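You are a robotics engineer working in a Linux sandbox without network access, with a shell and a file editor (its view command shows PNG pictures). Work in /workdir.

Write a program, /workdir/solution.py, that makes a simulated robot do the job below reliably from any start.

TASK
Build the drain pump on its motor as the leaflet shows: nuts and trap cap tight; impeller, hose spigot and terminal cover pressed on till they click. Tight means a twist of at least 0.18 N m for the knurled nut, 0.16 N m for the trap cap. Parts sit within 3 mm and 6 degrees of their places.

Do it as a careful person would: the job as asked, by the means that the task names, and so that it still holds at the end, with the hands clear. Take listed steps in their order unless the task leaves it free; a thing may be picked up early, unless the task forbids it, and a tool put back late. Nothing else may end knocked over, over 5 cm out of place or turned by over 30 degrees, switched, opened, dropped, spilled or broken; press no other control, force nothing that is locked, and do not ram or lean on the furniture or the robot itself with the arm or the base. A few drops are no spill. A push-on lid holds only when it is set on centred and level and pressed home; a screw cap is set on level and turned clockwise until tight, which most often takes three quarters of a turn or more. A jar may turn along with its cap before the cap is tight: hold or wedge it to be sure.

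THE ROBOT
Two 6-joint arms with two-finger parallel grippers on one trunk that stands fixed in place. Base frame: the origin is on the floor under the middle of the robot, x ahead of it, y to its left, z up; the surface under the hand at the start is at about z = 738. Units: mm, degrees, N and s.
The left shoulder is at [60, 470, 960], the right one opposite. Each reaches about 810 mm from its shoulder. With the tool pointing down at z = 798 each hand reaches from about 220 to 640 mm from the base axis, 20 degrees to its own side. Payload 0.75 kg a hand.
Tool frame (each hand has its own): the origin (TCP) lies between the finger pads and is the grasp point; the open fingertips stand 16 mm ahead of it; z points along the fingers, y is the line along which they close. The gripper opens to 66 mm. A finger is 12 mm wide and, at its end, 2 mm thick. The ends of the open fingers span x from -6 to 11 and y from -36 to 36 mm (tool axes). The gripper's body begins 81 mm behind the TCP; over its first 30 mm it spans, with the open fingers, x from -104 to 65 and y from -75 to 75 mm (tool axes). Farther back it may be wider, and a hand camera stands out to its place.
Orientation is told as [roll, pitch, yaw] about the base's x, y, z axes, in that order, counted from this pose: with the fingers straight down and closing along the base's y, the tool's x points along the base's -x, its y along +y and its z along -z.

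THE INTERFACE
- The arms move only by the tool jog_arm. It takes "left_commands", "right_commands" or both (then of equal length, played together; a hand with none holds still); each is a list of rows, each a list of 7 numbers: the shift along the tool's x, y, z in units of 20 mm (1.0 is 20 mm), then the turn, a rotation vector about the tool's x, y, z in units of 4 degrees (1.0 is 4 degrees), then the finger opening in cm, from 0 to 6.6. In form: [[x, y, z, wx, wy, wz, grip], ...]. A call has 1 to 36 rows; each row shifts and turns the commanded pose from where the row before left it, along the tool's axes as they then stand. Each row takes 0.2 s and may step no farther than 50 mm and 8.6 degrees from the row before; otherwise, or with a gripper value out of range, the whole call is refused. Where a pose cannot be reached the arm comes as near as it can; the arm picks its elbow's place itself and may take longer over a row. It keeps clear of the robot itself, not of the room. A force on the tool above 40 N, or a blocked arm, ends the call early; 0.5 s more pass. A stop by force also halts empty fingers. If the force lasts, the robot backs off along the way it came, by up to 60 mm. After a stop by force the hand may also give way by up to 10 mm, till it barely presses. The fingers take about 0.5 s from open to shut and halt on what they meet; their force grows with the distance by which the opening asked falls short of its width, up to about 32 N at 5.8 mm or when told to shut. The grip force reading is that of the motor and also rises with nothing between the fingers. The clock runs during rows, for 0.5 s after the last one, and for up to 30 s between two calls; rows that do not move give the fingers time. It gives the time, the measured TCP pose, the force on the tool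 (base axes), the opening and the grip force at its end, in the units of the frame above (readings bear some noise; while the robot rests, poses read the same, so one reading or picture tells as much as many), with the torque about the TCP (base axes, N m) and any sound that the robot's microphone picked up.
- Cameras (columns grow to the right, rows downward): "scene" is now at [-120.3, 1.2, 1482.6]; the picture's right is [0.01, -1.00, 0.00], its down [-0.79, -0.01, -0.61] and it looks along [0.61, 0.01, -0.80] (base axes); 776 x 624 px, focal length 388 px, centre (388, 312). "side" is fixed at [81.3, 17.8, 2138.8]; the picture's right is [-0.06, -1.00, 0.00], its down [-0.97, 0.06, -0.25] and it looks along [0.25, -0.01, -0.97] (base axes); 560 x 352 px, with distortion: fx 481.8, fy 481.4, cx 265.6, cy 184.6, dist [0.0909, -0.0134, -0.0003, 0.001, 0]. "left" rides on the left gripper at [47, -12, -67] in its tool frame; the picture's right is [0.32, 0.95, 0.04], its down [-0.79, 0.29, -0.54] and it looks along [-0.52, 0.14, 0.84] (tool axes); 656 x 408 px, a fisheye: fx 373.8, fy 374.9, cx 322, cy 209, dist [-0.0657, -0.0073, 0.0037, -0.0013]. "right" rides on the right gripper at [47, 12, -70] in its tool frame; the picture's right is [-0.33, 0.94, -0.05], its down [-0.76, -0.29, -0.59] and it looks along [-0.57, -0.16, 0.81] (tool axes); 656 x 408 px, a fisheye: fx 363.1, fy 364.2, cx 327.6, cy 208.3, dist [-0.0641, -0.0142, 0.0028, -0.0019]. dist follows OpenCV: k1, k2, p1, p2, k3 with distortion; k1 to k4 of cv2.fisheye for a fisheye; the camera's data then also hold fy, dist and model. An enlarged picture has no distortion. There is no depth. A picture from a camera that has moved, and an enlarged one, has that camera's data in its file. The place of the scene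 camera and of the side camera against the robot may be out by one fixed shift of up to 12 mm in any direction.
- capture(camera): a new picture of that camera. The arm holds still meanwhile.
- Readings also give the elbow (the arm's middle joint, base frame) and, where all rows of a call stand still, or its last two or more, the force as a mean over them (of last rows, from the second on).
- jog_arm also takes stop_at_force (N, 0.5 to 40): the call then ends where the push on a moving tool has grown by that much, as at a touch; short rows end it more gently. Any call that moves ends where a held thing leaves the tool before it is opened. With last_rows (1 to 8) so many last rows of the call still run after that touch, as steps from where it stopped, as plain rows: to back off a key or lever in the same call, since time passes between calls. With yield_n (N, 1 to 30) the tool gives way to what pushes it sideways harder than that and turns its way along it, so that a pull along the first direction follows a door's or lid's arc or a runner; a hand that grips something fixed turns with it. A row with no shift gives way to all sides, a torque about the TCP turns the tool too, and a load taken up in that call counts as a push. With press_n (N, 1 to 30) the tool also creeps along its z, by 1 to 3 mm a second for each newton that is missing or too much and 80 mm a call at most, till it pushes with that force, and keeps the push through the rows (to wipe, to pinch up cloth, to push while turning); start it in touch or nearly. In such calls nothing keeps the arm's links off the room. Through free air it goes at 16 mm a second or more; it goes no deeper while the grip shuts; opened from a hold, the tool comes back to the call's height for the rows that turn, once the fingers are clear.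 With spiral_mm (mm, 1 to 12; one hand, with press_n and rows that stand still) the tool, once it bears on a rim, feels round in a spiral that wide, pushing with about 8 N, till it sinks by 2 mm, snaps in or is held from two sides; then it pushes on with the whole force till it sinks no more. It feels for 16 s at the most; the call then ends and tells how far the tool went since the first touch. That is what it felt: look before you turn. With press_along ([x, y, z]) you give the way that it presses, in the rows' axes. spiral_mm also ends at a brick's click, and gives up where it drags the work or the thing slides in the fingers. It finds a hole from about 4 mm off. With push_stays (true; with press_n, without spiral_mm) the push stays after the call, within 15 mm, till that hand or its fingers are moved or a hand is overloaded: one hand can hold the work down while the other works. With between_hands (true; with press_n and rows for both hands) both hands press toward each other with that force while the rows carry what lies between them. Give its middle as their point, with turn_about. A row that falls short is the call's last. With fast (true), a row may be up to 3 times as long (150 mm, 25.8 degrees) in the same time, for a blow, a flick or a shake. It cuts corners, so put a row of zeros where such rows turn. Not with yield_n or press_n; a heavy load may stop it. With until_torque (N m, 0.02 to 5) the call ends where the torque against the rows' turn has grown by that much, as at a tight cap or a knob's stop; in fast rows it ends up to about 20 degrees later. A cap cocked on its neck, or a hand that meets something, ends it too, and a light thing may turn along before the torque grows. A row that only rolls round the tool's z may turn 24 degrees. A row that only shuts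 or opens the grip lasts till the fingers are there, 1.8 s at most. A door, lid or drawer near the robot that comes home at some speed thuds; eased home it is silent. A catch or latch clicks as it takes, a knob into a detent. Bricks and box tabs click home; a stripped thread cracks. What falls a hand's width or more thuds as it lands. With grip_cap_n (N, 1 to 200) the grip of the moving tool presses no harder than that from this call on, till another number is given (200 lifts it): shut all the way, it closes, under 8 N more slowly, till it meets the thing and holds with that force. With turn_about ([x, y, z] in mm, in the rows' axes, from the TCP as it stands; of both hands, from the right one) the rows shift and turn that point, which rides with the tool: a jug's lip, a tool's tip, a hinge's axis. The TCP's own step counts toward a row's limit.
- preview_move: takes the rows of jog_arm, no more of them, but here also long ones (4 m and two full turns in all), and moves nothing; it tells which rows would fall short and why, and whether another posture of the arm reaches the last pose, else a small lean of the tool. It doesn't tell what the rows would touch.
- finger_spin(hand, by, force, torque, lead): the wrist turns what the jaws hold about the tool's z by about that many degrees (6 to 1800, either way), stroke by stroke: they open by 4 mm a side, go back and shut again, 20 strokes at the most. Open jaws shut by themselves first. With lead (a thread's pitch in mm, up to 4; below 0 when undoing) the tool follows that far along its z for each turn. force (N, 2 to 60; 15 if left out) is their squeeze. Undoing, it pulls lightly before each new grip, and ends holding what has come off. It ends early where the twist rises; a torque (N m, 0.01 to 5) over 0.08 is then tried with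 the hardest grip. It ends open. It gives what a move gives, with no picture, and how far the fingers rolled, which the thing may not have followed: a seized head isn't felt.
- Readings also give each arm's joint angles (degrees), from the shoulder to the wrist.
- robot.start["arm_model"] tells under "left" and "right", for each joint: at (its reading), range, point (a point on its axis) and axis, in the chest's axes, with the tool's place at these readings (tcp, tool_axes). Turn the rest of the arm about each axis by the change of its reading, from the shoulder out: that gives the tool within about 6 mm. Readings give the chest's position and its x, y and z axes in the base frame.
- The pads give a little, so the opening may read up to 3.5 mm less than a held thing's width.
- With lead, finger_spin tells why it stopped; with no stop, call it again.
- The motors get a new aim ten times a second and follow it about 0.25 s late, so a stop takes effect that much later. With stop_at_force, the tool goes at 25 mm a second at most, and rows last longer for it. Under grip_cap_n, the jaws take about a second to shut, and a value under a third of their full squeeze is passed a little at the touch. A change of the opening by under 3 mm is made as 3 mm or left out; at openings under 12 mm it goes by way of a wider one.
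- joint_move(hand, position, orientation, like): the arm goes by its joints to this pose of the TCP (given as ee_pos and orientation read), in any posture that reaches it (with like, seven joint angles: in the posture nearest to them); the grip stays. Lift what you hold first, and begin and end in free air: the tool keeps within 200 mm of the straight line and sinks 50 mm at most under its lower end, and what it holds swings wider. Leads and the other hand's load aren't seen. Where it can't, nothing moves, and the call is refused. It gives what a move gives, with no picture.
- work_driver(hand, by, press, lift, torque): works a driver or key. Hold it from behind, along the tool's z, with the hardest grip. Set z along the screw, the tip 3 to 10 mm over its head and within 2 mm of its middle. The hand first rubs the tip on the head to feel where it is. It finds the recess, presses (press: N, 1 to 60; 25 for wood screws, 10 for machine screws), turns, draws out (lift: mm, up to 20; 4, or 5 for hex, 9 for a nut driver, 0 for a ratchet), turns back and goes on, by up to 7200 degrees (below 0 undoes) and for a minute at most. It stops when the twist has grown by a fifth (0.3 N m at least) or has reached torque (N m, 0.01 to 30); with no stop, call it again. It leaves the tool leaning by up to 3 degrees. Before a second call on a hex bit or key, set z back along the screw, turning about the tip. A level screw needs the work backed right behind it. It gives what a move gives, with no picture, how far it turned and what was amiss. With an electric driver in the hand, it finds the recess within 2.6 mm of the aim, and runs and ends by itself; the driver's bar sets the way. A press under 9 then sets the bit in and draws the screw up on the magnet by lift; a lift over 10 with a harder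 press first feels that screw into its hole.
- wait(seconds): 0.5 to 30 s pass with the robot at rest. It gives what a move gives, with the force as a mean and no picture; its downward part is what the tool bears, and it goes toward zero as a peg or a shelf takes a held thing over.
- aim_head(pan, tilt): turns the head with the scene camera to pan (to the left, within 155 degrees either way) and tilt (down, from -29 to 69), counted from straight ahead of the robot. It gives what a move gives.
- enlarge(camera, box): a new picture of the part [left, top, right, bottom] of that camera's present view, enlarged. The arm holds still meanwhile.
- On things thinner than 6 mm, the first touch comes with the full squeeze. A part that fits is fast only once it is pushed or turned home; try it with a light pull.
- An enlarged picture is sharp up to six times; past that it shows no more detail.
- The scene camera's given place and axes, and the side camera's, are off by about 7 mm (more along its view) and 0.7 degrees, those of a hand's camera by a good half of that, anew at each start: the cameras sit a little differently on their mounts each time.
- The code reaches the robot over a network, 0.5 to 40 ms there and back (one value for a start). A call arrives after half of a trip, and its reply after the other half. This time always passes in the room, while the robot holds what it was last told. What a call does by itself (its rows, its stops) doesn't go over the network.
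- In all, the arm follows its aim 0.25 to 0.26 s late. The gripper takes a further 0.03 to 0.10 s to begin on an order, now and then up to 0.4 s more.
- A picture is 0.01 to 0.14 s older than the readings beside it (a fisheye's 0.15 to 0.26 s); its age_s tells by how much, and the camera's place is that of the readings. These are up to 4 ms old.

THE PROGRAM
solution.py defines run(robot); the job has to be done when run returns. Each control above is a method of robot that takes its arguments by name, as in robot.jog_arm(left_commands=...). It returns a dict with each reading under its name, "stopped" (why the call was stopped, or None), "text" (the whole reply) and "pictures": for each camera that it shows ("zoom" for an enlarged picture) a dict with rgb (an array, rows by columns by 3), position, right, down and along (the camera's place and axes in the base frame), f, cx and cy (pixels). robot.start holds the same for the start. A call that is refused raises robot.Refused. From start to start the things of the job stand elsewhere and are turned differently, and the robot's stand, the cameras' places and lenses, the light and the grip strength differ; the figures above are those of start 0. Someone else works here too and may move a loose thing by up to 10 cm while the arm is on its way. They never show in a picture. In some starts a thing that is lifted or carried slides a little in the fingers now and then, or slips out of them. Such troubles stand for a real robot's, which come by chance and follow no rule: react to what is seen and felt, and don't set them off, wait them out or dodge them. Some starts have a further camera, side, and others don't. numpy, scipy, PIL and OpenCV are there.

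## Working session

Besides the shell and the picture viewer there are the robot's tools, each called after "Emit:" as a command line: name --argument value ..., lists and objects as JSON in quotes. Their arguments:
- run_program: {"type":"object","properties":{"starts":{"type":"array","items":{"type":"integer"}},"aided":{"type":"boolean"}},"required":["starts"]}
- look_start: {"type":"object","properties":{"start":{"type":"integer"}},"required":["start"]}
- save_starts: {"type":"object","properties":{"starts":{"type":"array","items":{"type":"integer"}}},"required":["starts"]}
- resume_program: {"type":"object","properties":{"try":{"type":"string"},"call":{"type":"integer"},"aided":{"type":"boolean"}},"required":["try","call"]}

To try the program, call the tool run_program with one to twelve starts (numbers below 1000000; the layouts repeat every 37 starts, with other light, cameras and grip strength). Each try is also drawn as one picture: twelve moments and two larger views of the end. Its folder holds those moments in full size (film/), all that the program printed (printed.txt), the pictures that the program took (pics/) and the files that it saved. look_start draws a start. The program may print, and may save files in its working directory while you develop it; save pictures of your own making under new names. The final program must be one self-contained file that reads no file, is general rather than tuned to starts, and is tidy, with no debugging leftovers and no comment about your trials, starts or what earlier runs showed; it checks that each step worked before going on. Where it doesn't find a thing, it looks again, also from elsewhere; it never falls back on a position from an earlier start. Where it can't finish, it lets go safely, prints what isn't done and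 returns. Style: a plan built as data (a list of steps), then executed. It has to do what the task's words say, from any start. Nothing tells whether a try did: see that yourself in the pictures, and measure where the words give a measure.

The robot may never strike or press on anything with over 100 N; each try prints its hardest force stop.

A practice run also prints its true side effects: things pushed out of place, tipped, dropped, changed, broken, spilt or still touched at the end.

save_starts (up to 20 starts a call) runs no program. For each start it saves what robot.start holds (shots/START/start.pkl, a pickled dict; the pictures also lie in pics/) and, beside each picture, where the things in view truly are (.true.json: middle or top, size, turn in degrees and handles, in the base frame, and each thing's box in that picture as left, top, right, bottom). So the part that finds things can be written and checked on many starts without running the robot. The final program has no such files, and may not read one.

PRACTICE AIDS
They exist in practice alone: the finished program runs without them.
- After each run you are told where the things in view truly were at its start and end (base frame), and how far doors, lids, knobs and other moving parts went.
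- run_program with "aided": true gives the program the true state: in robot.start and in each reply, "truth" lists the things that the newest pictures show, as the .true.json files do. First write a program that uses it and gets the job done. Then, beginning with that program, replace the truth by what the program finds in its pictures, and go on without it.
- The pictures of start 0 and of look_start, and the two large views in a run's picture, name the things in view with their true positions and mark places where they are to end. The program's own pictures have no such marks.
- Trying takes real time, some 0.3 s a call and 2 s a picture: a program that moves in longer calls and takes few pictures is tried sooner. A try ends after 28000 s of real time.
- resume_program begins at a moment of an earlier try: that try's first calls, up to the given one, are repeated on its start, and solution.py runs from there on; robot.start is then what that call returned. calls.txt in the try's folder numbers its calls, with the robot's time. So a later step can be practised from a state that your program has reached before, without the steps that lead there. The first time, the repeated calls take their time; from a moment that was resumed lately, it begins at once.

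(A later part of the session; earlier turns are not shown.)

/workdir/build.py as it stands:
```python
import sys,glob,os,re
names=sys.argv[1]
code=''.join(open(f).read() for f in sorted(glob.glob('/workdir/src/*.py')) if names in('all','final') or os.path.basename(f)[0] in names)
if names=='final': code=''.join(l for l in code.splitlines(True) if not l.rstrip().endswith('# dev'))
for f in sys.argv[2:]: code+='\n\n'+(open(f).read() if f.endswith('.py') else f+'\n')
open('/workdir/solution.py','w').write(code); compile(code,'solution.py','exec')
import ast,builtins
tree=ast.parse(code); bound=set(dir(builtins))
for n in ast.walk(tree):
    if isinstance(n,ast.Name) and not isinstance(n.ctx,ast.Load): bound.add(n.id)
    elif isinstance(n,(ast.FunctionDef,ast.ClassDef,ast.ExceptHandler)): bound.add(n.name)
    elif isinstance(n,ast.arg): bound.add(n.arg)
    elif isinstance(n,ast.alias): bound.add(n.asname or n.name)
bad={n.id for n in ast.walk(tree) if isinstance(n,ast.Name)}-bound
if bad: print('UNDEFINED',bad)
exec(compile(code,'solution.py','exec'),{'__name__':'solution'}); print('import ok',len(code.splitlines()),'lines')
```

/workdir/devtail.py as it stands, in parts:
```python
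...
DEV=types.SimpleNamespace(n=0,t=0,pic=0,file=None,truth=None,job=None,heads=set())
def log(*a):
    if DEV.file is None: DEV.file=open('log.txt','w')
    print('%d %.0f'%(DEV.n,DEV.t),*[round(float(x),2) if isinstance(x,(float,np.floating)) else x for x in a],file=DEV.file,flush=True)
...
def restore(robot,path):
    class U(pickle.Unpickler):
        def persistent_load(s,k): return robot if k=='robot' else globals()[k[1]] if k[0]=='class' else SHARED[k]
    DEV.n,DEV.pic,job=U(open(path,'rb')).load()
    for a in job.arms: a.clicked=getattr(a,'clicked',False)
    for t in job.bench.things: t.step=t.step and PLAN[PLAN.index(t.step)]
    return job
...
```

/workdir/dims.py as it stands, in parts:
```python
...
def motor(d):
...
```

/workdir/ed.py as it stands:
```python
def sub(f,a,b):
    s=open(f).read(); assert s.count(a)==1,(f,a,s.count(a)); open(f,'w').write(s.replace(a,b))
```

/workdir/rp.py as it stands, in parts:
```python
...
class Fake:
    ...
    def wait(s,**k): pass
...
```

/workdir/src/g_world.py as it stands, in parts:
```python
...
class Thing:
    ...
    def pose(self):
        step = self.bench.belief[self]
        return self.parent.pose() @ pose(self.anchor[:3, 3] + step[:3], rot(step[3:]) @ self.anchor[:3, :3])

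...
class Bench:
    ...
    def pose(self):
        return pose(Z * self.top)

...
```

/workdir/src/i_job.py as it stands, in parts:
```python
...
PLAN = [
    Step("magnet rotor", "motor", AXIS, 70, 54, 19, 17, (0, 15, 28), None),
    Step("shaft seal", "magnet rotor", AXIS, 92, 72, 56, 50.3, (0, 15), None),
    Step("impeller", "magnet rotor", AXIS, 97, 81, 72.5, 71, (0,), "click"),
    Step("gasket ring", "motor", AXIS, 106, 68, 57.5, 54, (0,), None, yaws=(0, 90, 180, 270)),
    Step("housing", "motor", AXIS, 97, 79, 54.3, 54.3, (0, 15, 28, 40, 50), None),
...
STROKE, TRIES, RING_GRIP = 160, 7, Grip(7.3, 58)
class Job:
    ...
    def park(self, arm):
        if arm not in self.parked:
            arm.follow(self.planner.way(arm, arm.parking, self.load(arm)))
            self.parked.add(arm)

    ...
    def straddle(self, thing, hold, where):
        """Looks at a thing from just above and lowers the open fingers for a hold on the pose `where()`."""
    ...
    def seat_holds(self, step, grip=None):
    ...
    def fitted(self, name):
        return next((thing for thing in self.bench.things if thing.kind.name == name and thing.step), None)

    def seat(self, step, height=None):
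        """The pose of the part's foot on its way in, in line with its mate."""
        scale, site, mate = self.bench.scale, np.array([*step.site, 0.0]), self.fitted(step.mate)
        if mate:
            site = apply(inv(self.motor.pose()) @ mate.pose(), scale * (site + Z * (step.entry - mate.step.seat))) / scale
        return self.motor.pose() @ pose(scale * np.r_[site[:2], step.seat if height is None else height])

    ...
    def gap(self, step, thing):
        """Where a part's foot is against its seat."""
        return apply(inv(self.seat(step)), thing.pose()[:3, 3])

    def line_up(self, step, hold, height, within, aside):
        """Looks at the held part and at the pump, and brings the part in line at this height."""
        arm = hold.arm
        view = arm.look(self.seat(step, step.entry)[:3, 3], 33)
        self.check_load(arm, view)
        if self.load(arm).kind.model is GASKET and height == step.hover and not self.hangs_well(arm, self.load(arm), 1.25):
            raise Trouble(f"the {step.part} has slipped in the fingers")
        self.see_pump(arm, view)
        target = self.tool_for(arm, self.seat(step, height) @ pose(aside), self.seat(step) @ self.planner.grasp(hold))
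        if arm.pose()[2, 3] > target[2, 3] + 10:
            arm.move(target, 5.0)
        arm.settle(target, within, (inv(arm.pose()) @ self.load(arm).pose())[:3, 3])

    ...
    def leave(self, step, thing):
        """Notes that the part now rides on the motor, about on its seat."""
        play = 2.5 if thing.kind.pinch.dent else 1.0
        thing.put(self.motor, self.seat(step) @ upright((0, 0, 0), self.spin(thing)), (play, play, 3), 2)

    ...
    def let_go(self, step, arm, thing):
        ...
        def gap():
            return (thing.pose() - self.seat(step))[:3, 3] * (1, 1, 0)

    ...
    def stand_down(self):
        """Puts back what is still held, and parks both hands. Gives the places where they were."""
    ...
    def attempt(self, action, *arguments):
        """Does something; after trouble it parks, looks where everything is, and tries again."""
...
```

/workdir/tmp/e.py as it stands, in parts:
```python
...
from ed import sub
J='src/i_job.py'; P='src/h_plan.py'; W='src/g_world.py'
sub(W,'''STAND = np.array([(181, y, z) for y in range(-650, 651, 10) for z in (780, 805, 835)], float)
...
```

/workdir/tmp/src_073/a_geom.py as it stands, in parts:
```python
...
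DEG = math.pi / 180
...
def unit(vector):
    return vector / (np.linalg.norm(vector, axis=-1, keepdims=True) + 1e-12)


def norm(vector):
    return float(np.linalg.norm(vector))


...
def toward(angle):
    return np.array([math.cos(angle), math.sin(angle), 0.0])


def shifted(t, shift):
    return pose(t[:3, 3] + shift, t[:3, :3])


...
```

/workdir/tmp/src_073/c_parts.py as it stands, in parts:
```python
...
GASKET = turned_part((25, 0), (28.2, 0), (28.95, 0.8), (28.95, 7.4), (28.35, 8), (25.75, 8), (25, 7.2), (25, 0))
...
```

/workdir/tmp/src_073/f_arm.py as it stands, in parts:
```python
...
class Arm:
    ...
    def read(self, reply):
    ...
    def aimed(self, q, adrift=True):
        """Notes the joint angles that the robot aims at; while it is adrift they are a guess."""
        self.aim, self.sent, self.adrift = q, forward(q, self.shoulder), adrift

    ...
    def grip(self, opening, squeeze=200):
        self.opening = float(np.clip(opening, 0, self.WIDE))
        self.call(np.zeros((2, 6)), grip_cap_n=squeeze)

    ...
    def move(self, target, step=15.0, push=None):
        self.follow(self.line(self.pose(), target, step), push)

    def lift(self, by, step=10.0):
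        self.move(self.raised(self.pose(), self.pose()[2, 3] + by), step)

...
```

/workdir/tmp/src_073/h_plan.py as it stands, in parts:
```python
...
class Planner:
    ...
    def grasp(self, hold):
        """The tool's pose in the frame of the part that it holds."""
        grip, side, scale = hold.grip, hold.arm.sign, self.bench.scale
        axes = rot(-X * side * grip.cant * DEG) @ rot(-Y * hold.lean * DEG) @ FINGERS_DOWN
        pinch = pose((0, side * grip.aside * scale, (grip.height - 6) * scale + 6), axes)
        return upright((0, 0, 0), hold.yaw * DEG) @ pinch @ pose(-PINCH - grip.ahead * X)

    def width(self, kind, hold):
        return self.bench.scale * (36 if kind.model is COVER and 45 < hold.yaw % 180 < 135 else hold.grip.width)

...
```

```bash
cd /workdir && cat exp16.py exp20.py && cat devtail.py && cat st.sh tr.sh gs.sh
```

```text
def experiment(robot):
    k=int(os.getcwd().split('start')[-1])
    job=restore(robot,'/workdir/runs/068_start%d/cp/%d.pkl'%(k,3 if k==47 else 4))
    step=PLAN[3]; rnd=np.random.default_rng(k)
    if k==47: job.attempt(job.fit,step)
    for i in range(4):
        thing=job.fitted('gasket ring'); thing.step=None
        holds=job.seat_holds(step,RING_GRIP); hold=min(holds,key=holds.get); arm=hold.arm
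        job.straddle(thing,hold,lambda: job.seat(step)); arm.grip(58*job.bench.scale-6)
        off=toward((rnd.uniform(-25,25)+(-90,90,-90,-90)[i])*DEG)*rnd.uniform(5,9); log('DISPLACE',off)
        with contextlib.suppress(Trouble):
            arm.lift(5,2.0); arm.move(shifted(arm.pose(),job.motor.pose()[:3,:3]@off),2.0)
        job.let_go(step,arm,thing); job.park(arm)
        job.attempt(job.fit,step)
    job.stand_down()
def experiment(robot):
    job=restore(robot,'/workdir/runs/073_start81/cp/1.pkl'); DEV.n=197
    for a in job.arms:
        a.read(robot.wait(seconds=.5))
        if norm(a.pose()[:3,3]-a.parking[:3,3])>60: job.parked.discard(a); a.aimed(a.q)
        else: job.parked.add(a)
    th=[t for t in job.bench.things if t.kind.model is SEAL][0]; job.leave(PLAN[1],th)
    log('CHECKPOINT 1 '); job.attempt(job.fit,PLAN[1]); job.stand_down()
import pickle,time,io,os,sys,types,traceback
np.set_printoptions(precision=2,suppress=True,linewidth=200)
DEV=types.SimpleNamespace(n=0,t=0,pic=0,file=None,truth=None,job=None,heads=set())
def log(*a):
    if DEV.file is None: DEV.file=open('log.txt','w')
    print('%d %.0f'%(DEV.n,DEV.t),*[round(float(x),2) if isinstance(x,(float,np.floating)) else x for x in a],file=DEV.file,flush=True)
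def show(view,thing,fit,others,seen,before):
    if not hasattr(view,'im'):
        DEV.pic+=1; view.no=DEV.pic; view.im=(255*(view.rgb[:,:,::-1]/255.)**.65).astype(np.uint8).copy()
        cv2.drawContours(view.im,cv2.findContours(1-view.free,cv2.RETR_LIST,cv2.CHAIN_APPROX_SIMPLE)[0],-1,(160,80,0),1)
    for p in view.samples(thing.model,fit.pose,others,9)[0]: cv2.circle(view.im,(int(p[0]*16),int(p[1]*16)),14,(0,255,0) if seen else (0,0,255),-1,cv2.LINE_AA,4)
    os.makedirs('v',exist_ok=True); cv2.imwrite('v/%03d.jpg'%view.no,view.im)
    log('  see',view.no,thing.kind.name,'ok' if seen else 'NO',fit.support,fit.count,(untwist(inv(before)@fit.pose)*[1,1,1,57.3,57.3,57.3]).round(1),'range',100*(norm(apply(fit.pose,Z*thing.kind.model.height/2))/norm(apply(before,Z*thing.kind.model.height/2))-1),type(thing.parent).__name__,round(norm(before[:3,3])))
class Spy:
    def __init__(s,r): s.r=r; s.start=r.start; s.Refused=r.Refused
    def __getattr__(s,k):
        def f(**kw):
            o=getattr(s.r,k)(**kw); DEV.n+=1; DEV.t=o.get('t',DEV.t); DEV.truth=o.get('truth') or DEV.truth
            odd={k:v for k,v in o.items() if v and not k.startswith(('left','right','chest','head')) and k not in('t','text','pictures','truth')}
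            if odd: log('   !',k,odd)
            head=o.get('text','').split('t: ')[0].strip() if k in('jog_arm','joint_move') else ''
            if head and head not in DEV.heads: DEV.heads.add(head); log('   !!',head[:300])
            return o
        return f
SHARED={**{('kind',k):v for k,v in KINDS.items()},**{('model',k):v.model for k,v in KINDS.items()}}
def checkpoint(job,name):
    class P(pickle.Pickler):
        def persistent_id(s,o):
            if isinstance(o,Spy): return 'robot'
            if isinstance(o,type) and globals().get(o.__name__) is o: return ('class',o.__name__)
            if isinstance(o,(Kind,Model)): return next(k for k,v in SHARED.items() if v is o)
    os.makedirs('cp',exist_ok=True)
    with open('cp/%s.pkl'%name,'wb') as f: P(f).dump((DEV.n,DEV.pic,job))
    log('CHECKPOINT',name,'call',DEV.n)
def restore(robot,path):
    class U(pickle.Unpickler):
        def persistent_load(s,k): return robot if k=='robot' else globals()[k[1]] if k[0]=='class' else SHARED[k]
    DEV.n,DEV.pic,job=U(open(path,'rb')).load()
    for a in job.arms: a.clicked=getattr(a,'clicked',False)
    for t in job.bench.things: t.step=t.step and PLAN[PLAN.index(t.step)]
    return job
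NAMES={'pump motor':'motor','pump housing':'housing'}
def get_truth(job):
    T=job.robot.capture(camera='scene').get('truth') or []
    for t in T: t['name']=NAMES.get(t['name'],t['name'])
    return T
def truth_report(job,step):
    T=DEV.truth or []
    m=[t for t in T if t['name'].endswith('motor')]
    if not m: return
    m=m[0]; s=m['size'][1]/185; M=upright([*m['centre'][:2],m['foot_top_z'][0]],m['yaw']*DEG)@pose([0,12.5*s,0])
    for t in T:
        c=apply(inv(M),t['centre'])/s-(*step.site,step.seat+KINDS[step.part].model.height/2)-np.array([5.8,12.8,0])*(step.part=='housing')
        if NAMES.get(t['name'],t['name'])==step.part and norm(c[:2])<50: log('  TRUTH',step.part,c.round(1),'tilt',t.get('tilt'),'yaw',t.get('yaw'),'motor',m['centre'][:2],m['yaw'])
def truth_moves(job):
    if not DEV.truth: return
    for t in get_truth(job):
        e=[th.middle()-t['centre'] for th in job.bench.things if th.kind.name==t['name'] and th.parent]
        if t['name'] in KINDS and min(map(norm,e),default=99)>(22 if t['name'] in('motor','housing') else 10): log('  MOVED',t['name'],t['centre'],'tilt',t.get('tilt'),'by',min(map(norm,e),default=None))
def spied(f):
    return lambda robot: f(Spy(robot))
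def resumed(path,first,last=13):
    def g(robot):
        job=restore(Spy(robot),path.replace('startK','start'+os.getcwd().split('start')[-1]))
        if first=='p': job.attempt(job.arrange)
        for i in range(0 if first=='p' else first,last):
            checkpoint(job,i); job.attempt(job.fit,PLAN[i])
        checkpoint(job,last); job.stand_down()
    return g
def guarded(f):
    def g(robot):
        try: f(robot)
        except Exception as e: log(traceback.format_exc(limit=-4)); print('EXC',repr(e)[:150])
    return g
def dump(view,thing,where,spread,others,search):
    if getattr(view,'dumped',0) or view.size[0]>1500: return
    view.dumped=1; os.makedirs('gd',exist_ok=True)
    names={id(k.model):n for n,k in KINDS.items()}
    pickle.dump(dict(png=cv2.imencode('.png',view.rgb)[1],f=view.f,centre=view.centre,told=view.told,free=cv2.imencode('.png',view.free)[1],where=where,spread=spread,others=[(names[id(m)],t) for m,t in others],parent=type(thing.parent).__name__),open('gd/%04d.pkl'%DEV.n,'wb'))
#!/bin/bash
# st.sh run step [lines] [exclude]
awk -v a="CHECKPOINT $2 " -v b="CHECKPOINT $(( $2 + 1 )) " '$0~a{f=1} $0~b{f=0} f' runs/$1/log.txt | grep -v -E "${4:-see .* ok|  at |settle|hop }" | tr -s ' ' | sed 's/^\([0-9]*\) [0-9]* /\1 /; s/ range.*//; s/\(\.[0-9]\)[0-9]\([] ]\)/\1\2/g' | cut -c1-130 | head -${3:-40}
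#!/bin/bash
# tr.sh run [before]: troubles with context
for f in runs/$1*/log.txt; do grep -v -E 'stops so far|yellow|settle' $f | grep -B${2:-1} -A2 TROUBLE | grep -E -v '^--|see .* (motor|rotor block|housing) ok' | tr -s ' ' | sed "s/^\([0-9]*\) [0-9]* /$(echo $f | sed 's/.*start//; s/\/.*//'): \1 /; s/ range.*//" | cut -c1-130 | head -${3:-12}; done
r=$1; shift
for s in $*; do echo "== $s: $(awk '/CHECKPOINT 3/{f=1} /CHECKPOINT 4/{f=0} f' runs/${r}_start$s/log.txt | grep -E 'TRUTH gasket|mend|left the tool.*}|DISPL|ASIDE|slid|hangs|lowered|TROUBLE|MOVED|take gasket' | cut -d' ' -f3- | sed 's/tilt None.*//; s/gasket ring//; s/.*left the tool.*/DROP/; s/ ([0-9].*//; s/\(\.[0-9]\)[0-9]\([] ]\)/\1\2/g' | tr -s ' ' | head -${N:-60}| tr '\n' ';' | sed 's/;\(DISPL\|ASIDE\)/\n\1/g; s/\[ /[/g; s/ hangs /h/g; s/take /T/g' | cut -c1-700)"; done
```

```bash
cd /workdir && python - <<'E'
from ed import sub
sub('src/i_job.py','''        arm = hold.arm
        self.straddle(thing, hold, lambda: shifted(self.seat(step), gap()))
        # Across the line of closing it has to be lifted, or its dented sides would jam on the collar.
        across = min(abs(gap() @ arm.pose()[:3, 0]) / 6, 1)
        arm.grip(self.planner.width(thing.kind, hold) - 5 - 3 * across, thing.kind.squeeze)
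        arm.lift(4 * across, 1.5)
        goal = target = shifted(self.seat(step) @ self.planner.grasp(hold), (1.5 + 2.5 * across) * Z - 0.6 * unit(gap()))
''','''        arm, grasp = hold.arm, self.planner.grasp(hold)
        across = min(abs(gap() @ (self.seat(step) @ grasp)[:3, 0]) / 6, 1)
        # Taken a little beyond its middle, the ring can only slip toward its seat.
        self.straddle(thing, hold, lambda: shifted(self.seat(step), gap() + 2.5 * across * unit(gap())))
        # Across the line of closing it has to be lifted, or its dented sides would jam on the collar.
        arm.grip(self.planner.width(thing.kind, hold) - 5 - 3 * across, thing.kind.squeeze)
        arm.lift(4 * across, 1.5)
        goal = target = shifted(self.seat(step) @ grasp, (1.5 + 2.5 * across) * Z - 0.6 * unit(gap()))
''')
E
cat > exp22.py <<'E'
def experiment(robot):
    k=int(os.getcwd().split('start')[-1])
    job=restore(robot,'/workdir/runs/075_start%d/cp/4.pkl'%k)
    step=PLAN[3]; rnd=np.random.default_rng(k); log('CHECKPOINT 3')
    for i in range(4):
        thing=job.fitted('gasket ring'); thing.step=None
        holds=job.seat_holds(step,RING_GRIP); hold=min(holds,key=holds.get); arm=hold.arm
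        job.straddle(thing,hold,lambda: job.seat(step)); arm.grip(58*job.bench.scale-6)
        off=toward((rnd.uniform(-25,25)+(-90,90,-90,-90)[i])*DEG)*rnd.uniform(5,9); log('DISPLACE',off)
        with contextlib.suppress(Trouble):
            arm.lift(5,2.0); arm.move(shifted(arm.pose(),job.motor.pose()[:3,:3]@off),2.0)
        job.let_go(step,arm,thing); job.park(arm)
        job.attempt(job.fit,step)
    job.stand_down()
E
grep -h 'CHECKPOINT 4 ' runs/075_start8[0-7]/log.txt; python build.py all devtail.py exp22.py "run=guarded(spied(experiment))"; ./gs.sh 075 83
```

```text
294 443 CHECKPOINT 4 call 294
372 535 CHECKPOINT 4 call 372
510 719 CHECKPOINT 4 call 510
325 485 CHECKPOINT 4 call 325
314 483 CHECKPOINT 4 call 314
303 453 CHECKPOINT 4 call 303
309 466 CHECKPOINT 4 call 309
import ok 2185 lines
== 83: Tleft 0 315;h[-0.1 2.0 4.1];Tright 0 135;h[-2. -3.2 4.0];h[1.2 -1.9 4.3]; lowered [0.6 -0.9 4.8] -0.56; TRUTH [-4.4 2.8 2.6] ;mend [-4.1 2.5 3.0] 90;Tright 0 90;DROP; TRUTH [-1.3 4.8 2.6] ;mend [-1.0 4.3 2.3] 90;Tright 0 90;DROP; TRUTH [-2.6 5.5 2.6] ;TROUBLE the is not on its seat;mend [-2. 5.7 2.8] 90;Tright 0 90;DROP; TRUTH [-2. 8.9 2.6] ;mend [-2.3 7.8 3.6] 90;Tright 0 90;DROP; TRUTH [-1.5 11.2 2.6] ;mend [-1.4 9.9 3.2] 90;Tright 0 90; slid [-0.2 -0.2 -0.0]; slid [0.4 -0.6 -0.0]; slid [0.1 0.0 -0.6]; TRUTH [-0.5 2.7 0.5] ;TROUBLE the is not on its seat;mend [-0.1 2.0 0.0] 90;Tright 0 90;DROP; TRUTH [-1.3 1.4 0.5] ;
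```

```bash
cd /workdir && cat src/f_arm.py src/g_world.py
```

```text
# ---------------------------------------------------------------- one arm

class Trouble(Exception):
    """A move or a check did not come out as it should."""


class Slip(Trouble):
    """A held thing has left the fingers."""


class Arm:
    """Drives one hand to true poses, allowing for the arm's errors and its joints' friction."""
    # joint zeros, joint gains, sag, link lengths, shoulder shift, shoulder tilt
    ERRORS = np.r_[np.array([1.5, 1.5, 1.5, 3, 2, 2]) * DEG, [0.007] * 6, [0.6 * DEG] * 2, 1.5, 1.5, 1.5, [3.0] * 3, [0.4 * DEG] * 2]
    SLACK = np.r_[[0.35] * 3, [0.08 * DEG] * 3]
    STIFFNESS = np.array([43.0, 125, 160, 12, 42, 9]) * 1000    # N mm per radian
    FRICTION = np.array([0.13, 1.25, 0.52, 0.12, 0.28, 0.2]) * DEG
    SAG = np.array([0, -1.5, -0.45, 0, 0, 0]) * DEG
    WIDE = 66.0

    def __init__(self, robot, belief, side):
        self.robot, self.belief, self.side = robot, belief, side
        self.sign = 1 if side == "left" else -1
        self.shoulder = np.add(robot.start["chest position"], robot.start["arm_model"][side]["point"][1])
        self.parking = pose((280, 500 * self.sign, 1070), FINGERS_DOWN)
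        self.keys = [(side, "errors"), (side, "slack"), (side, "mount")]
        for key, deviation in zip(self.keys, (self.ERRORS, self.SLACK, np.r_[[3.5] * 3, [0.3 * DEG] * 3])):
            belief.reset(key, 0, deviation)
        self.q, self.opening, self.holding, self.clicked, self.trim = None, self.WIDE, 0.0, False, np.zeros((2, 6))
        self.read(robot.start)
        self.aimed(self.q + self.band(self.q).mean(0))
        self.lens = robot.start["pictures"][side]
        self.bracket = inv(forward(self.q, self.shoulder)) @ View(self.lens).told

    def read(self, reply):
        side = self.side
        axes = Rotation.from_euler("xyz", reply[side + "_orientation"], degrees=True).as_matrix() @ FINGERS_DOWN
        q = inverse(pose(reply[side + "_ee_pos"], axes), self.shoulder)
        joints = np.delete(reply[side + "_joint angles"], 2) * DEG * [-self.sign, 1, 1, -self.sign, 1, -self.sign]
        q = joints if q is None or np.abs(q - joints).max() > 0.5 * DEG else q
        if self.q is not None:
            self.belief.fade(self.keys[1], math.exp(-0.05 - norm(q - self.q) / (25 * DEG)), self.SLACK)
        self.q, self.reply, self.width = q, reply, reply[side + "_width"]
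        self.clicked |= "snap" in (reply.get("heard") or "")

    def aimed(self, q, adrift=True):
        """Notes the joint angles that the robot aims at; while it is adrift they are a guess."""
        self.aim, self.sent, self.adrift = q, forward(q, self.shoulder), adrift

    def pose(self, q=None):
        """The true pose of the tool at these joint readings."""
        q = self.q if q is None else q
        zeros, gains, sag, longer, shift, tilt = np.split(self.belief[self.keys[0]], [6, 12, 14, 17, 20])
        true = q + zeros + gains * (q - (0, 0.5, 1.2, 0, 1.5, 0))
        true[1:3] += sag * (self.load(q)[1:3] - 1)
        result = turned(forward(true, self.shoulder + shift, longer), (*tilt, 0), self.shoulder)
        return result @ twist(self.belief[self.keys[1]])

    def zeros(self):
        return self.belief[self.keys[0]][:6]

    def mount(self):
        return self.bracket @ twist(self.belief[self.keys[2]])

    def camera(self):
        return self.pose() @ self.mount()

    def joints_for(self, target, give=0.0):
        """The joint readings that put the tool truly at this pose, or None. A joint may end at its limit, `give` short."""
        aim = shifted(target, -self.belief[self.keys[0]][17:20])
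        for _ in range(4):
            q = inverse(aim, self.shoulder)
            if q is None:
                return None
            q = q - self.zeros()
            miss = target @ inv(self.pose(q))
            aim = miss @ aim
            if norm(apply(miss, target[:3, 3]) - target[:3, 3]) < 0.02:
                break
        return q.clip(JOINT_LOW, JOINT_HIGH) if (q > JOINT_LOW - give).all() and (q < JOINT_HIGH + give).all() else None

    def raised(self, tool, height):
        """This pose at no less than that height, drawn in if it would be out of reach."""
        tool = shifted(tool, Z * max(0.0, height - tool[2, 3]))
        wrist = tool[:3, 3] - HAND_LENGTH * tool[:3, 2] - self.shoulder
        return shifted(tool, -toward(heading(wrist)) * max(0.0, norm(wrist[:2]) - math.sqrt(max(596 ** 2 - wrist[2] ** 2, 0))))

    @staticmethod
    def load(q):
        """Weight borne by each joint, as a share of that with the arm well out."""
        forearm = math.sin(q[1] + q[2])
        return np.array([1, 0.75 * math.sin(q[1] + 0.2) + 0.46 * forearm, forearm, 1, 1, 1])

    def band(self, q):
        """How far the command leads each joint when it turns down and when it turns up."""
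        load = self.load(q)
        return self.trim + self.SAG * load + np.outer((-1, 1), self.FRICTION * (0.42 + 0.58 * load))

    def strain(self, q, force):
        """The joints' deflection under a force at the fingertips."""
        wrench = np.r_[force, np.cross(16 * self.pose(q)[:3, 2], force)]
        return jacobian(q + self.zeros(), self.shoulder).T @ wrench / self.STIFFNESS

    def call(self, rows, **options):
        rows = [[*map(float, row / np.repeat([20, 4], 3)), self.opening / 10] for row in rows]
        self.read(self.robot.jog_arm(**{self.side + "_commands": rows}, **options))
        if self.reply["stopped"]:
            self.aimed(self.q)
            raise (Slip if "left the tool" in self.reply["stopped"] else Trouble)(f"the {self.side} arm was {self.reply['stopped']}")

    def home(self):
        """Goes to the parking place by its joints, after which the commanded pose is known exactly."""
        self.read(self.robot.joint_move(hand=self.side, position=self.parking[:3, 3].tolist(), orientation=[0, 0, 0]))
        self.aimed(inverse(self.parking, self.shoulder), adrift=False)

    def torque(self):
        """The torque that resists a clockwise roll."""
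        return -float(self.reply[self.side + "_torque"] @ forward(self.q, self.shoulder)[:3, 2])

    def grip(self, opening, squeeze=200):
        self.opening = float(np.clip(opening, 0, self.WIDE))
        self.call(np.zeros((2, 6)), grip_cap_n=squeeze)

    def command(self, aims):
        """Sends joint commands as rows. The robot takes rows to 0.1 mm and 0.01 degrees, so each
        row makes up for the rounding of the one before."""
        rows, aims = [], list(aims)
        while aims:
            way, step = aims[0] - self.aim, untwist(inv(self.sent) @ forward(aims[0], self.shoulder))
            count = max(norm(step[:3]) / 46, norm(step[3:]) / (8.2 * DEG), np.abs(way).max() / (12 * DEG))
            if not way[:5].any():
                step[:5], count = 0, abs(way[5]) / (23 * DEG)
            if count > 1:
                aims[:1] = [self.aim + way * share for share in np.linspace(0, 1, int(count) + 2)[1:]]
                continue
            rows.append(np.r_[step[:3].round(1), (step[3:] / DEG).round(2)])
            self.aim, self.sent = aims.pop(0), self.sent @ twist(rows[-1] * np.repeat([1, DEG], 3))
            if len(rows) == 36 or not aims:
                self.call(rows)
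                rows = []

    def roll(self, by):
        """Turns the last joint alone by so many degrees."""
        self.command([self.aim + (0, 0, 0, 0, 0, by * DEG)])

    def shake(self, by=16):
        """Rolls to and fro, which sheds rubber that is barely held or clings to a finger."""
        self.command([self.aim + (0, 0, 0, 0, 0, way * by * DEG) for way in (1, -1, 1, -1, 1, -1, 0)])

    def follow(self, path, push=None):
        """Leads the joints along a path of readings; push (N) builds up along it."""
        aims, at, lead = [], self.q, np.clip(self.aim - self.q, *self.band(self.q))
        for i, q in enumerate(path):
            low, high = self.band(q)
            moving = np.abs(q - at) > 0.05 * DEG
            lead = np.where(moving, np.where(q > at, high, low), lead)
            at = np.where(moving, q, at)
            aims.append(q + lead)
            if push is not None:
                strain = self.strain(q, np.broadcast_to(push, (len(path), 3))[i])
                aims[-1] = q + strain + np.where(moving, lead, np.clip(lead + 2 * strain, low, high))
        self.command(aims)

    def line(self, start, target, step=40.0):
        """Joint readings along the straight way between two true poses."""
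        shift, turn = target[:3, 3] - start[:3, 3], rotvec(target[:3, :3] @ start[:3, :3].T)
        count = int(max(norm(shift) / step, norm(turn) / (7 * DEG))) + 1
        path = [self.joints_for(pose(start[:3, 3] + share * shift, rot(share * turn) @ start[:3, :3]), 20 * DEG)
                for share in np.arange(1, count + 1) / count]
        if any(q is None for q in path):
            raise Trouble("the way is out of reach")
        return path

    def move(self, target, step=15.0, push=None):
        self.follow(self.line(self.pose(), target, step), push)

    def lift(self, by, step=10.0):
        self.move(self.raised(self.pose(), self.pose()[2, 3] + by), step)

    def press(self, force):
        self.follow([self.q] * 2, -force * Z)

    def relax(self):
        """Takes the push out of the joints without moving them."""
        slack = self.q + self.band(self.q).mean(0)
        self.command([(self.aim + slack) / 2, slack])

    def settle(self, target, within, point=PINCH):
        """Backs off upward and comes in again until a point of the tool rests over its place.
        The joints stick and slip, so every approach ends a little differently."""
        back = np.array([-0.35, -0.7, -0.9, 1.0, 1.6, -1.2]) * DEG
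        q = self.line(target, target)[0]
        for attempt in range(9):
            miss = apply(self.pose(), point) - apply(target, point)
            if norm(miss * (1, 1, 0.35)) < within * (1 + 0.12 * attempt) and norm(rotvec(inv(target) @ self.pose())) < 1.2 * within * DEG:
                break
            self.follow([q + back * share for share in (1, 1, 0.6, 0.3, 0.1, 0)])
            gap = np.clip(q - self.q, -DEG, DEG)
            self.trim[(back < 0) * 1, range(6)] += gap * np.where(np.abs(gap) > 0.3 * np.abs(back), 0.6, 0.3)
            self.trim = np.clip(self.trim, -0.7 * DEG, 0.7 * DEG)
        log("  settle", attempt, miss, self.trim[(back < 0) * 1, range(6)] / DEG)  # dev

    def look(self, point, half_angle):
        """An enlarged picture round a point, with the fingers masked out."""
        self.read(self.robot.wait(seconds=0.5))
        x, y, z = apply(inv(self.camera()), point)
        bent = math.atan2(math.hypot(x, y), z) / max(math.hypot(x, y), 1e-6) * self.lens["f"]
        rows, columns = self.lens["rgb"].shape[:2]
        half = half_angle * DEG * self.lens["f"]
        u, v = np.clip(self.lens["cx"] + bent * x, half, columns - half), np.clip(self.lens["cy"] + bent * y, 20, rows - 20)
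        box = [int(u - half), int(v - 20), int(u + half), int(v + 20)]
        view = View(self.robot.enlarge(camera=self.side, box=box)["pictures"]["zoom"])
        outlines = [[(8.8, -0.5, 16.6), (-1.9, -0.5, 16.6), (8.8, 3.2, 16.6), (-28, 7, -56), (18.6, 25, -34), (10, 7, -50), (0, 30, -50)],
                    [(19, 8, -34), (19.5, 28, -34), (21, 30, -39), (21, 30, -46), (20, 8, -44), (0, 8, -56), (0, 44, -56)]]
        for side, outline in itertools.product((-1, 1), outlines):
            corners = apply(inv(self.mount()), [(x, side * (self.width / 2 + y), z) for x, y, z in outline])
            cv2.fillConvexPoly(view.free, cv2.convexHull(view.project(corners).clip(-9000, 9000).astype(np.int32)), 0)
        return view


# ---------------------------------------------------------------- the things on the bench

# Points on the robot's own stand: its front edge, and the turret under each shoulder.
STAND = np.array([(181, y, z) for y in range(-650, 651, 10) for z in (780, 805, 835)]
                 + [(60, y, z) + 88 * toward(angle * DEG) for y in (-470, 470) for z in (850, 880, 910) for angle in range(-90, 91, 9)])


class Thing:
    """A part that rides on the table, on a hand or on the motor. `step` is the one that fitted it,
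    `origin` holds the poses of tool and part when it was last taken from the table."""
    step = origin = None

    def __init__(self, kind, bench):
        self.kind, self.bench, self.parent, self.anchor = kind, bench, None, None

    @property
    def keys(self):
        return [self] + self.parent.keys

    @property
    def model(self):
        if self.kind.model is SEAL and isinstance(self.parent, Arm):
            return squeezed_seal(round(self.kind.pinch.width - 0.3 - self.parent.width / self.bench.scale) / 2)
        return self.kind.model

    @property
    def loose(self):
        return self.parent is self.bench and self is not self.bench.motor

    def put(self, parent, where, shifts, turns):
        """Notes a new pose, unsure by so many mm and degrees in the parent's axes."""
        self.parent, self.anchor = parent, inv(parent.pose()) @ where
        self.bench.belief.reset(self, 0, np.zeros(6))
        self.loosen(shifts, turns)

    def loosen(self, shifts, turns):
        self.bench.belief.loosen(self, np.r_[np.broadcast_to(shifts, 3), np.broadcast_to(turns, 3) * DEG])

    def pose(self):
        step = self.bench.belief[self]
        return self.parent.pose() @ pose(self.anchor[:3, 3] + step[:3], rot(step[3:]) @ self.anchor[:3, :3])

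    def middle(self):
        return apply(self.pose(), Z * self.kind.model.height * self.bench.scale / 2)

    def cloud(self, where=None):
        return apply(self.pose() if where is None else where, self.kind.model.cloud * self.bench.scale)


class Bench:
    """The table and all that is known to stand on it."""
    keys = ["bench"]

    def __init__(self, belief):
        self.motor = Thing(KINDS["motor"], self)
        self.belief, self.things, self.fallen = belief, [self.motor], []
        self.clutter, self.ground = np.zeros((0, 3)), np.zeros((0, 2))
        belief.reset("bench", [1.0, 738.0], [0.05, 7.0])

    @property
    def scale(self):
        return self.belief["bench"][0]

    @property
    def top(self):
        return self.belief["bench"][1]

    @property
    def doubt(self):
        """How unsure the size of a thing in a picture is, as a share."""
        return self.belief.deviation("bench")[0] + 0.01

    def pose(self):
        return pose(Z * self.top)

    def missing(self, kind):
        return (len(STUDS) if kind.model is NUT else 1) - sum(thing.kind is kind for thing in self.things)

    def nominal(self, where):
        return pose(where[:3, 3] / self.scale, where[:3, :3])

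    def rest(self, thing, where, shift, turn):
        thing.put(self, where, (shift, shift, 0.15), (0.1, 0.1, turn))

    def obstacles(self, *but):
        """Points on everything that a hand has to keep clear of. A block on its edge tips at a touch, so it counts as larger."""
        things = [thing for thing in self.things if thing not in but]
        margin = [thing.cloud()[::2] + 6 * way for thing in things if thing.kind.model is BLOCK and tilt(thing.pose()) > 45 for way in (X, Y, -X, -Y, 2 * Z)]
        return np.vstack([STAND, self.clutter, *margin] + [thing.cloud() for thing in things])

    def sighted(self, eye, thing):
        """A function that gives the thing's pose before this eye, and the keys of all that it depends on."""
        return lambda: self.nominal(inv(eye.camera()) @ thing.pose()), list(dict.fromkeys(eye.keys + thing.keys + self.keys))

    def match(self, eye, view, thing, search=True):
        """Fits a thing's model to a picture, near where it is thought to be."""
        (predict, keys), camera, model = self.sighted(eye, thing), inv(eye.camera()), thing.model
        sight = unit(apply(camera, thing.middle()))
        others = [(other.kind.model, self.nominal(camera @ other.pose())) for other in self.things if other is not thing
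                  and norm(np.cross(sight, apply(camera, other.middle()))) < model.radius + other.kind.model.radius + 35]
        self.shown = others, predict()  # dev
        if model is GASKET: dump(view, thing, predict(), 1.3 * self.belief.spread(predict, keys), others, search)  # dev
        if model is GASKET and view.f > 4 * norm(predict()[:3, 3]):
            # The ring is never quite round, so it is matched at a third of a millimetre to the pixel.
            view = view.only_red(3 * norm(predict()[:3, 3]))
        fit = (view.find if search else view.refine)(model, predict(), 1.3 * self.belief.spread(predict, keys), others)
        return view.refine(model, fit.pose, spread_about(pose(Z * model.height / 2), 2.0, 1.5), others, widths=(2.0, 1.1))

    def see(self, eye, view, thing, least=0.33, search=True):
        """Learns from a picture of a thing; False if it is not there."""
        fit, model = self.match(eye, view, thing, search), thing.kind.model
        # The bare terminal block has much the same edges as its cover, but is white.
        bare = model is COVER and thing.parent is self.motor and view.yellow(apply(fit.pose, model.cloud)) < 0.2
        seen = fit.support > least and fit.count > 25 and not bare and self.belief.update(
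            *self.sighted(eye, thing), fit, max(model.radius, model.height / 3), 0.8 if model in RUBBER else 0.16)
        show(view, thing, fit, self.shown[0], seen, self.shown[1])  # dev
        if model is COVER: log("  yellow", view.yellow(apply(fit.pose, model.cloud)))  # dev
        return seen

    def see_among(self, eye, view, thing, guesses):
        """Sees a thing near whichever of these poses suits the picture best."""
        def support(where):
            thing.put(thing.parent, where, 3, 6)
            log("  among", tilt(where), self.match(eye, view, thing).support)  # dev
            return self.match(eye, view, thing).support

        thing.put(thing.parent, max(guesses, key=support), 3, 6)
        return self.see(eye, view, thing)
```

```bash
cd /workdir && cat > exp22.py <<'E'
def experiment(robot):
    k=int(os.getcwd().split('start')[-1]); step=PLAN[3]; rnd=np.random.default_rng(k)
    job=restore(robot,'/workdir/runs/075_start%d/cp/%d.pkl'%(k,3 if k==83 else 4)); log('CHECKPOINT 3')
    if k==83:
        DEV.n=344
        for a in job.arms:
            a.read(robot.wait(seconds=.5))
            if norm(a.pose()[:3,3]-a.parking[:3,3])>60: job.parked.discard(a); a.aimed(a.q)
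            else: job.parked.add(a)
        th=[t for t in job.bench.things if t.kind.model is GASKET][0]; job.leave(step,th)
        for a in job.arms: job.park(a)
        job.attempt(job.fit,step)
    for i in range(3):
        thing=job.fitted('gasket ring'); thing.step=None
        holds=job.seat_holds(step,RING_GRIP); hold=min(holds,key=holds.get); arm=hold.arm
        job.straddle(thing,hold,lambda: job.seat(step))
        off=toward((rnd.uniform(-25,25)+(90,-90,90,-90)[i])*DEG)*rnd.uniform(4,8); log('DISPLACE',off)
        with contextlib.suppress(Trouble):
            arm.grip(58*job.bench.scale-6); arm.lift(5,2.0); arm.move(shifted(arm.pose(),job.motor.pose()[:3,:3]@off),2.0)
        job.let_go(step,arm,thing); job.park(arm)
        job.attempt(job.fit,step)
    job.stand_down()
E
python build.py all devtail.py exp22.py "run=guarded(spied(experiment))"; ./st.sh 075_start83 3 70 | sed -n 14,50p
```

```text
import ok 2193 lines
306 held [ 4.7 22.8 20.7] [ -5.1 9.7 -56.2]
306 hangs [ 1.2 -1.9 4.3]
309 held [ 5.4 23.4 21.2] [ -6.1 9.8 -56.1]
312 lowered [ 0.6 -0.9 4.8] -0.56
318 seated True [-3.5 2.1 3.9] 5.75
322 seated True [-4.1 2.5 3.0] 6.49
322 TRUTH gasket ring [-4.4 2.8 2.6] tilt None yaw None motor [378.0, -111.0] -106.0
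322 mend gasket ring [-4.1 2.5 3.0] 90
322 take gasket ring right 0 90 (7.3, 58, 3.0, 0, 0, 0)
330 down [ 0.5 -0.7 0.7]
332 ! jog_arm {'stopped': 'stopped in row 2 (right hand): the held thing left the tool; the commanded pose is now the measured one
338 seated True [-1.0 4.3 2.0] 2.62
344 seated True [-1.0 4.3 2.3] 3.51
344 TRUTH gasket ring [-1.3 4.8 2.6] tilt None yaw None motor [379.0, -110.0] -105.0
344 mend gasket ring [-1.0 4.3 2.3] 90
344 take gasket ring right 0 90 (7.3, 58, 3.0, 0, 0, 0)
352 down [-0.2 0.1 0.8]
354 ! jog_arm {'stopped': 'stopped in row 2 (right hand): the held thing left the tool; the commanded pose is now the measured one
360 seated True [-1.9 5.6 2.5] 3.63
366 seated True [-2. 5.6 2.8] 4.34
366 TRUTH gasket ring [-2.6 5.5 2.6] tilt None yaw None motor [379.0, -110.0] -105.0
366 TROUBLE the gasket ring is not on its seat
381 yellow 0.72
389 seated True [-1.9 5.7 2.8] 4.79
393 seated True [-2. 5.7 2.8] 4.91
393 mend gasket ring [-2. 5.7 2.8] 90
393 take gasket ring right 0 90 (7.3, 58, 3.0, 0, 0, 0)
402 down [-0.0 0.6 0.7]
404 ! jog_arm {'stopped': 'stopped in row 3 (right hand): the held thing left the tool; the commanded pose is now the measured one
410 seated True [-2.3 7.7 3.8] 5.04
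416 seated True [-2.3 7.8 3.6] 5.59
416 TRUTH gasket ring [-2. 8.9 2.6] tilt None yaw None motor [380.0, -108.0] -104.0
416 mend gasket ring [-2.3 7.8 3.6] 90
416 take gasket ring right 0 90 (7.3, 58, 3.0, 0, 0, 0)
424 down [0.2 0.3 0.7]
425 ! jog_arm {'stopped': 'stopped in row 2 (right hand): the held thing left the tool; the commanded pose is now the measured one
431 seated True [-1.5 9.7 3.5] 1.34
```

Emit:
resume_program --try "075_start83" --call 344 --aided true

```text
start 83: the program ran to its end; ended at 847 s after 228 calls; force stops 0; side effects: none; picture: runs/077_start83/film.png
truly, at the start (base frame, mm): pump motor middle [426.0, -41.0, 789.0], turned -93.0 degrees; magnet rotor middle [396.0, 230.0, 765.0], turned -138.0 degrees; shaft seal middle [296.0, 420.0, 742.0]; gasket ring middle [435.0, 402.0, 739.0]; pump housing middle [490.0, 173.0, 771.0], turned -7.0 degrees; check valve middle [310.0, 19.0, 747.0], turned -77.0 degrees; coin strainer middle [315.0, -353.0, 754.0], turned -161.0 degrees; impeller middle [317.0, -415.0, 745.0], turned -141.0 degrees; knurled nut middle [558.0, -189.0, 743.0], turned 113.0 degrees; knurled nut middle [367.0, 260.0, 743.0], turned -93.0 degrees; knurled nut middle [550.0, -328.0, 743.0], turned -21.0 degrees; hose spigot middle [490.0, -397.0, 751.0], turned 49.0 degrees; trap cap middle [464.0, -197.0, 749.0], turned -131.0 degrees; terminal cover middle [378.0, -201.0, 744.0], turned 60.0 degrees; rotor block middle [355.0, 154.0, 744.0], turned -55.0 degrees; leaflet middle [772.0, 81.0, 867.0], turned -83.0 degrees
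truly, at the end (base frame, mm): pump motor middle [381.0, -106.0, 789.0], turned -103.0 degrees; magnet rotor middle [392.0, -108.0, 780.0], turned -122.0 degrees; shaft seal middle [393.0, -110.0, 789.0]; gasket ring middle [393.0, -109.0, 790.0]; pump housing middle [490.0, 173.0, 771.0], turned -7.0 degrees; check valve middle [520.0, -491.0, 747.0], turned 87.0 degrees; coin strainer middle [315.0, -353.0, 754.0], turned -161.0 degrees; impeller middle [392.0, -108.0, 811.0], turned -148.0 degrees; knurled nut middle [558.0, -189.0, 743.0], turned 113.0 degrees; knurled nut middle [367.0, 260.0, 743.0], turned -93.0 degrees; knurled nut middle [550.0, -328.0, 743.0], turned -21.0 degrees; hose spigot middle [490.0, -397.0, 751.0], turned 49.0 degrees; trap cap middle [412.0, -479.0, 749.0], turned -101.0 degrees; terminal cover middle [438.0, -312.0, 744.0], turned 90.0 degrees
```

```bash
cd /workdir && ./gs.sh 077 83; grep -E 'width|left the tool' runs/077_start83/log.txt | grep -v 'stops so far' | cut -c1-150 | head -20
```

```text
== 83: mend [-1. 4.2 2.3] 90;Tright 0 90;DROP; TRUTH [-2.3 4.5 2.6] ;mend [-1.8 4.9 2.4 ] 90;Tright 0 90; slid [-0.1 0.1 1.4]; slid [0.3 -0.9 -0.0]; slid [-0.3 0.4 -1.7]; TRUTH [-0.7 -1.7 0.5] ;Tright 0 90
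DISPLACE [0.6 4.1 0. ];mend [-1.0 3.5 2.3] 90;Tright 0 90; slid [-1.3 0.1 0.7]; slid [-0.8 0.3 0.6]; slid [-0.1 0.9 0.6]; TRUTH [-0.7 -1.7 0.5] ;Tright 0 90
DISPLACE [0.5 -5.2 0. ];mend [-9.6 -0.0 2.7] 90;Tright 0 90; slid [-4.2 -0.3 2.9]; slid [-0.3 -0.3 0.6]; slid [0.1 -0.4 0.5 ]; TRUTH [-3.3 -0.2 1.5] ;mend [-2.8 0.6 1.5] 90;Tright 0 90;DROP; TRUTH [0.3 -0.4 0.5] ;Tright 0 90
DISPLACE [0.6 4.9 0. ];DROP;mend [-2.6 0.9 2.1] 90;Tright 0 90;DROP; TRUTH [0.2 0.6 0.5] ;
366 552    ! jog_arm {'stopped': 'stopped in row 2 (right hand): the held thing left the tool; the commanded pose is now the measured one', 'stopped i
511 753    ! jog_arm {'stopped': 'stopped in row 2 (right hand): the held thing left the tool; the commanded pose is now the measured one', 'stopped i
533 783    ! jog_arm {'stopped': 'stopped in row 3 (right hand): the held thing left the tool; the commanded pose is now the measured one', 'stopped i
556 821    ! jog_arm {'stopped': 'stopped in row 2 (right hand): the held thing left the tool; the commanded pose is now the measured one', 'stopped i
```

Emit:
resume_program --try "075_start82" --call 372 --aided true

```text
start 82: the program ran to its end; ended at 772 s after 154 calls; force stops 0; side effects: none; picture: runs/078_start82/film.png
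truly, at the start (base frame, mm): pump motor middle [454.0, -77.0, 800.0], turned 14.0 degrees; magnet rotor middle [326.0, 16.0, 777.0], turned -54.0 degrees; shaft seal middle [312.0, -24.0, 754.0]; gasket ring middle [610.0, 303.0, 751.0]; pump housing middle [476.0, 107.0, 782.0], turned -115.0 degrees; check valve middle [232.0, -267.0, 759.0], turned -57.0 degrees; coin strainer middle [618.0, -354.0, 766.0], turned 12.0 degrees; impeller middle [324.0, 423.0, 757.0], turned 105.0 degrees; knurled nut middle [344.0, -293.0, 754.0], turned -7.0 degrees; knurled nut middle [475.0, -410.0, 754.0], turned -30.0 degrees; knurled nut middle [392.0, -519.0, 754.0], turned 166.0 degrees; hose spigot middle [302.0, -383.0, 762.0], turned -90.0 degrees; trap cap middle [471.0, -254.0, 760.0], turned -1.0 degrees; terminal cover middle [575.0, -193.0, 756.0], turned 65.0 degrees; rotor block middle [368.0, 159.0, 756.0], turned -136.0 degrees
truly, at the end (base frame, mm): pump motor middle [422.0, -138.0, 800.0], turned 44.0 degrees; magnet rotor middle [414.0, -130.0, 792.0], turned -91.0 degrees; shaft seal middle [413.0, -128.0, 801.0]; gasket ring middle [415.0, -130.0, 801.0]; pump housing middle [476.0, 107.0, 782.0], turned -115.0 degrees; check valve middle [232.0, -267.0, 759.0], turned -57.0 degrees; coin strainer middle [618.0, -354.0, 766.0], turned 12.0 degrees; impeller middle [414.0, -130.0, 823.0], turned 83.0 degrees; knurled nut middle [344.0, -293.0, 754.0], turned -7.0 degrees; knurled nut middle [475.0, -410.0, 754.0], turned -30.0 degrees; knurled nut middle [392.0, -519.0, 754.0], turned 166.0 degrees; hose spigot middle [302.0, -383.0, 762.0], turned -90.0 degrees; trap cap middle [471.0, -254.0, 760.0], turned -1.0 degrees; terminal cover middle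 [575.0, -193.0, 756.0], turned 65.0 degrees
```

Emit:
resume_program --try "075_start86" --call 303 --aided true

```text
start 86: the program ran to its end; ended at 711 s after 153 calls; force stops 0; side effects: none; picture: runs/079_start86/film.png
truly, at the start (base frame, mm): pump motor middle [407.0, -17.0, 795.0], turned 127.0 degrees; magnet rotor middle [546.0, 68.0, 772.0], turned 76.0 degrees; shaft seal middle [423.0, -200.0, 749.0]; gasket ring middle [296.0, 398.0, 746.0]; pump housing middle [520.0, 243.0, 777.0], turned 50.0 degrees; check valve middle [326.0, 291.0, 754.0], turned -4.0 degrees; coin strainer middle [550.0, 1.0, 761.0], turned -90.0 degrees; impeller middle [653.0, -216.0, 752.0], turned -101.0 degrees; knurled nut middle [542.0, -212.0, 749.0], turned 8.0 degrees; knurled nut middle [595.0, -83.0, 749.0], turned -80.0 degrees; knurled nut middle [485.0, 363.0, 749.0], turned -160.0 degrees; hose spigot middle [453.0, -306.0, 757.0], turned -78.0 degrees; trap cap middle [400.0, -381.0, 755.0], turned 140.0 degrees; terminal cover middle [538.0, -290.0, 751.0], turned 134.0 degrees; rotor block middle [375.0, 181.0, 751.0], turned -29.0 degrees
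truly, at the end (base frame, mm): pump motor middle [358.0, -68.0, 795.0], turned 111.0 degrees; magnet rotor middle [347.0, -72.0, 787.0], turned 37.0 degrees; shaft seal middle [348.0, -73.0, 795.0]; gasket ring middle [347.0, -72.0, 796.0]; pump housing middle [520.0, 243.0, 777.0], turned 50.0 degrees; check valve middle [326.0, 291.0, 754.0], turned -4.0 degrees; coin strainer middle [550.0, 1.0, 761.0], turned -90.0 degrees; impeller middle [347.0, -72.0, 817.0], turned 65.0 degrees; knurled nut middle [542.0, -212.0, 749.0], turned 8.0 degrees; knurled nut middle [595.0, -83.0, 749.0], turned -80.0 degrees; knurled nut middle [485.0, 363.0, 749.0], turned -160.0 degrees; hose spigot middle [453.0, -306.0, 757.0], turned -78.0 degrees; trap cap middle [400.0, -381.0, 755.0], turned 140.0 degrees; terminal cover middle [538.0, -290.0, 751.0], turned 134.0 degrees
```

```bash
cd /workdir && ./gs.sh 078 82; ./gs.sh 079 86; python build.py all devtail.py "run=guarded(spied(run))"
```

```text
== 82: Tright 0 90
DISPLACE [-3.1 6.7 0. ];DROP;mend [0.4 -0.4 0.4] 90;Tright 0 90; slid [0.2 -0.3 0.8]; slid [0.1 -0.1 0.8]; slid [0.1 0.0 0.5]; TRUTH [-0.2 1.1 -0.3] ;Tright 0 90
DISPLACE [-1.9 -7.6 0. ];DROP;mend [2.8 0.6 2.0] 90;Tright 0 90;DROP; TRUTH [0.5 0.4 -0.3] ;Tright 0 90
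DISPLACE [0.6 7.7 0. ];mend [8.2 6.6 2.6] 90;Tright 0 90; slid [1.8 1.5 2.7]; slid [-0.3 1.3 1.2 ]; slid [2.2 1.1 0.9 ]; TRUTH [0.6 -1.1 -0.3] ;
== 86: Tright 0 90
DISPLACE [-0.4 4.6 0. ];DROP;mend [-0.0 -1.2 0.4] 90;Tright 0 90; slid [1.6 -1.9 2.4]; slid [0.1 -0.3 -0.1 ]; slid [-0.5 0.3 -0.2]; TRUTH [-0. 2.5 0.1] ;Tright 0 90
DISPLACE [0.5 -5.4 0. ];mend [0.6 -0.8 0.2] 90;Tright 0 90;DROP; TRUTH [0.8 -1.3 0.1] ;Tright 0 90
DISPLACE [0.8 7.1 0. ];DROP;mend [1.5 -2.1 2.0] 90;Tright 0 90; slid [0.4 -0.5 -0.0]; slid [0.2 -0.3 1.2]; slid [-0.1 -0.2 0.1]; TRUTH [0.2 0.1 0.1] ;
import ok 2169 lines
```

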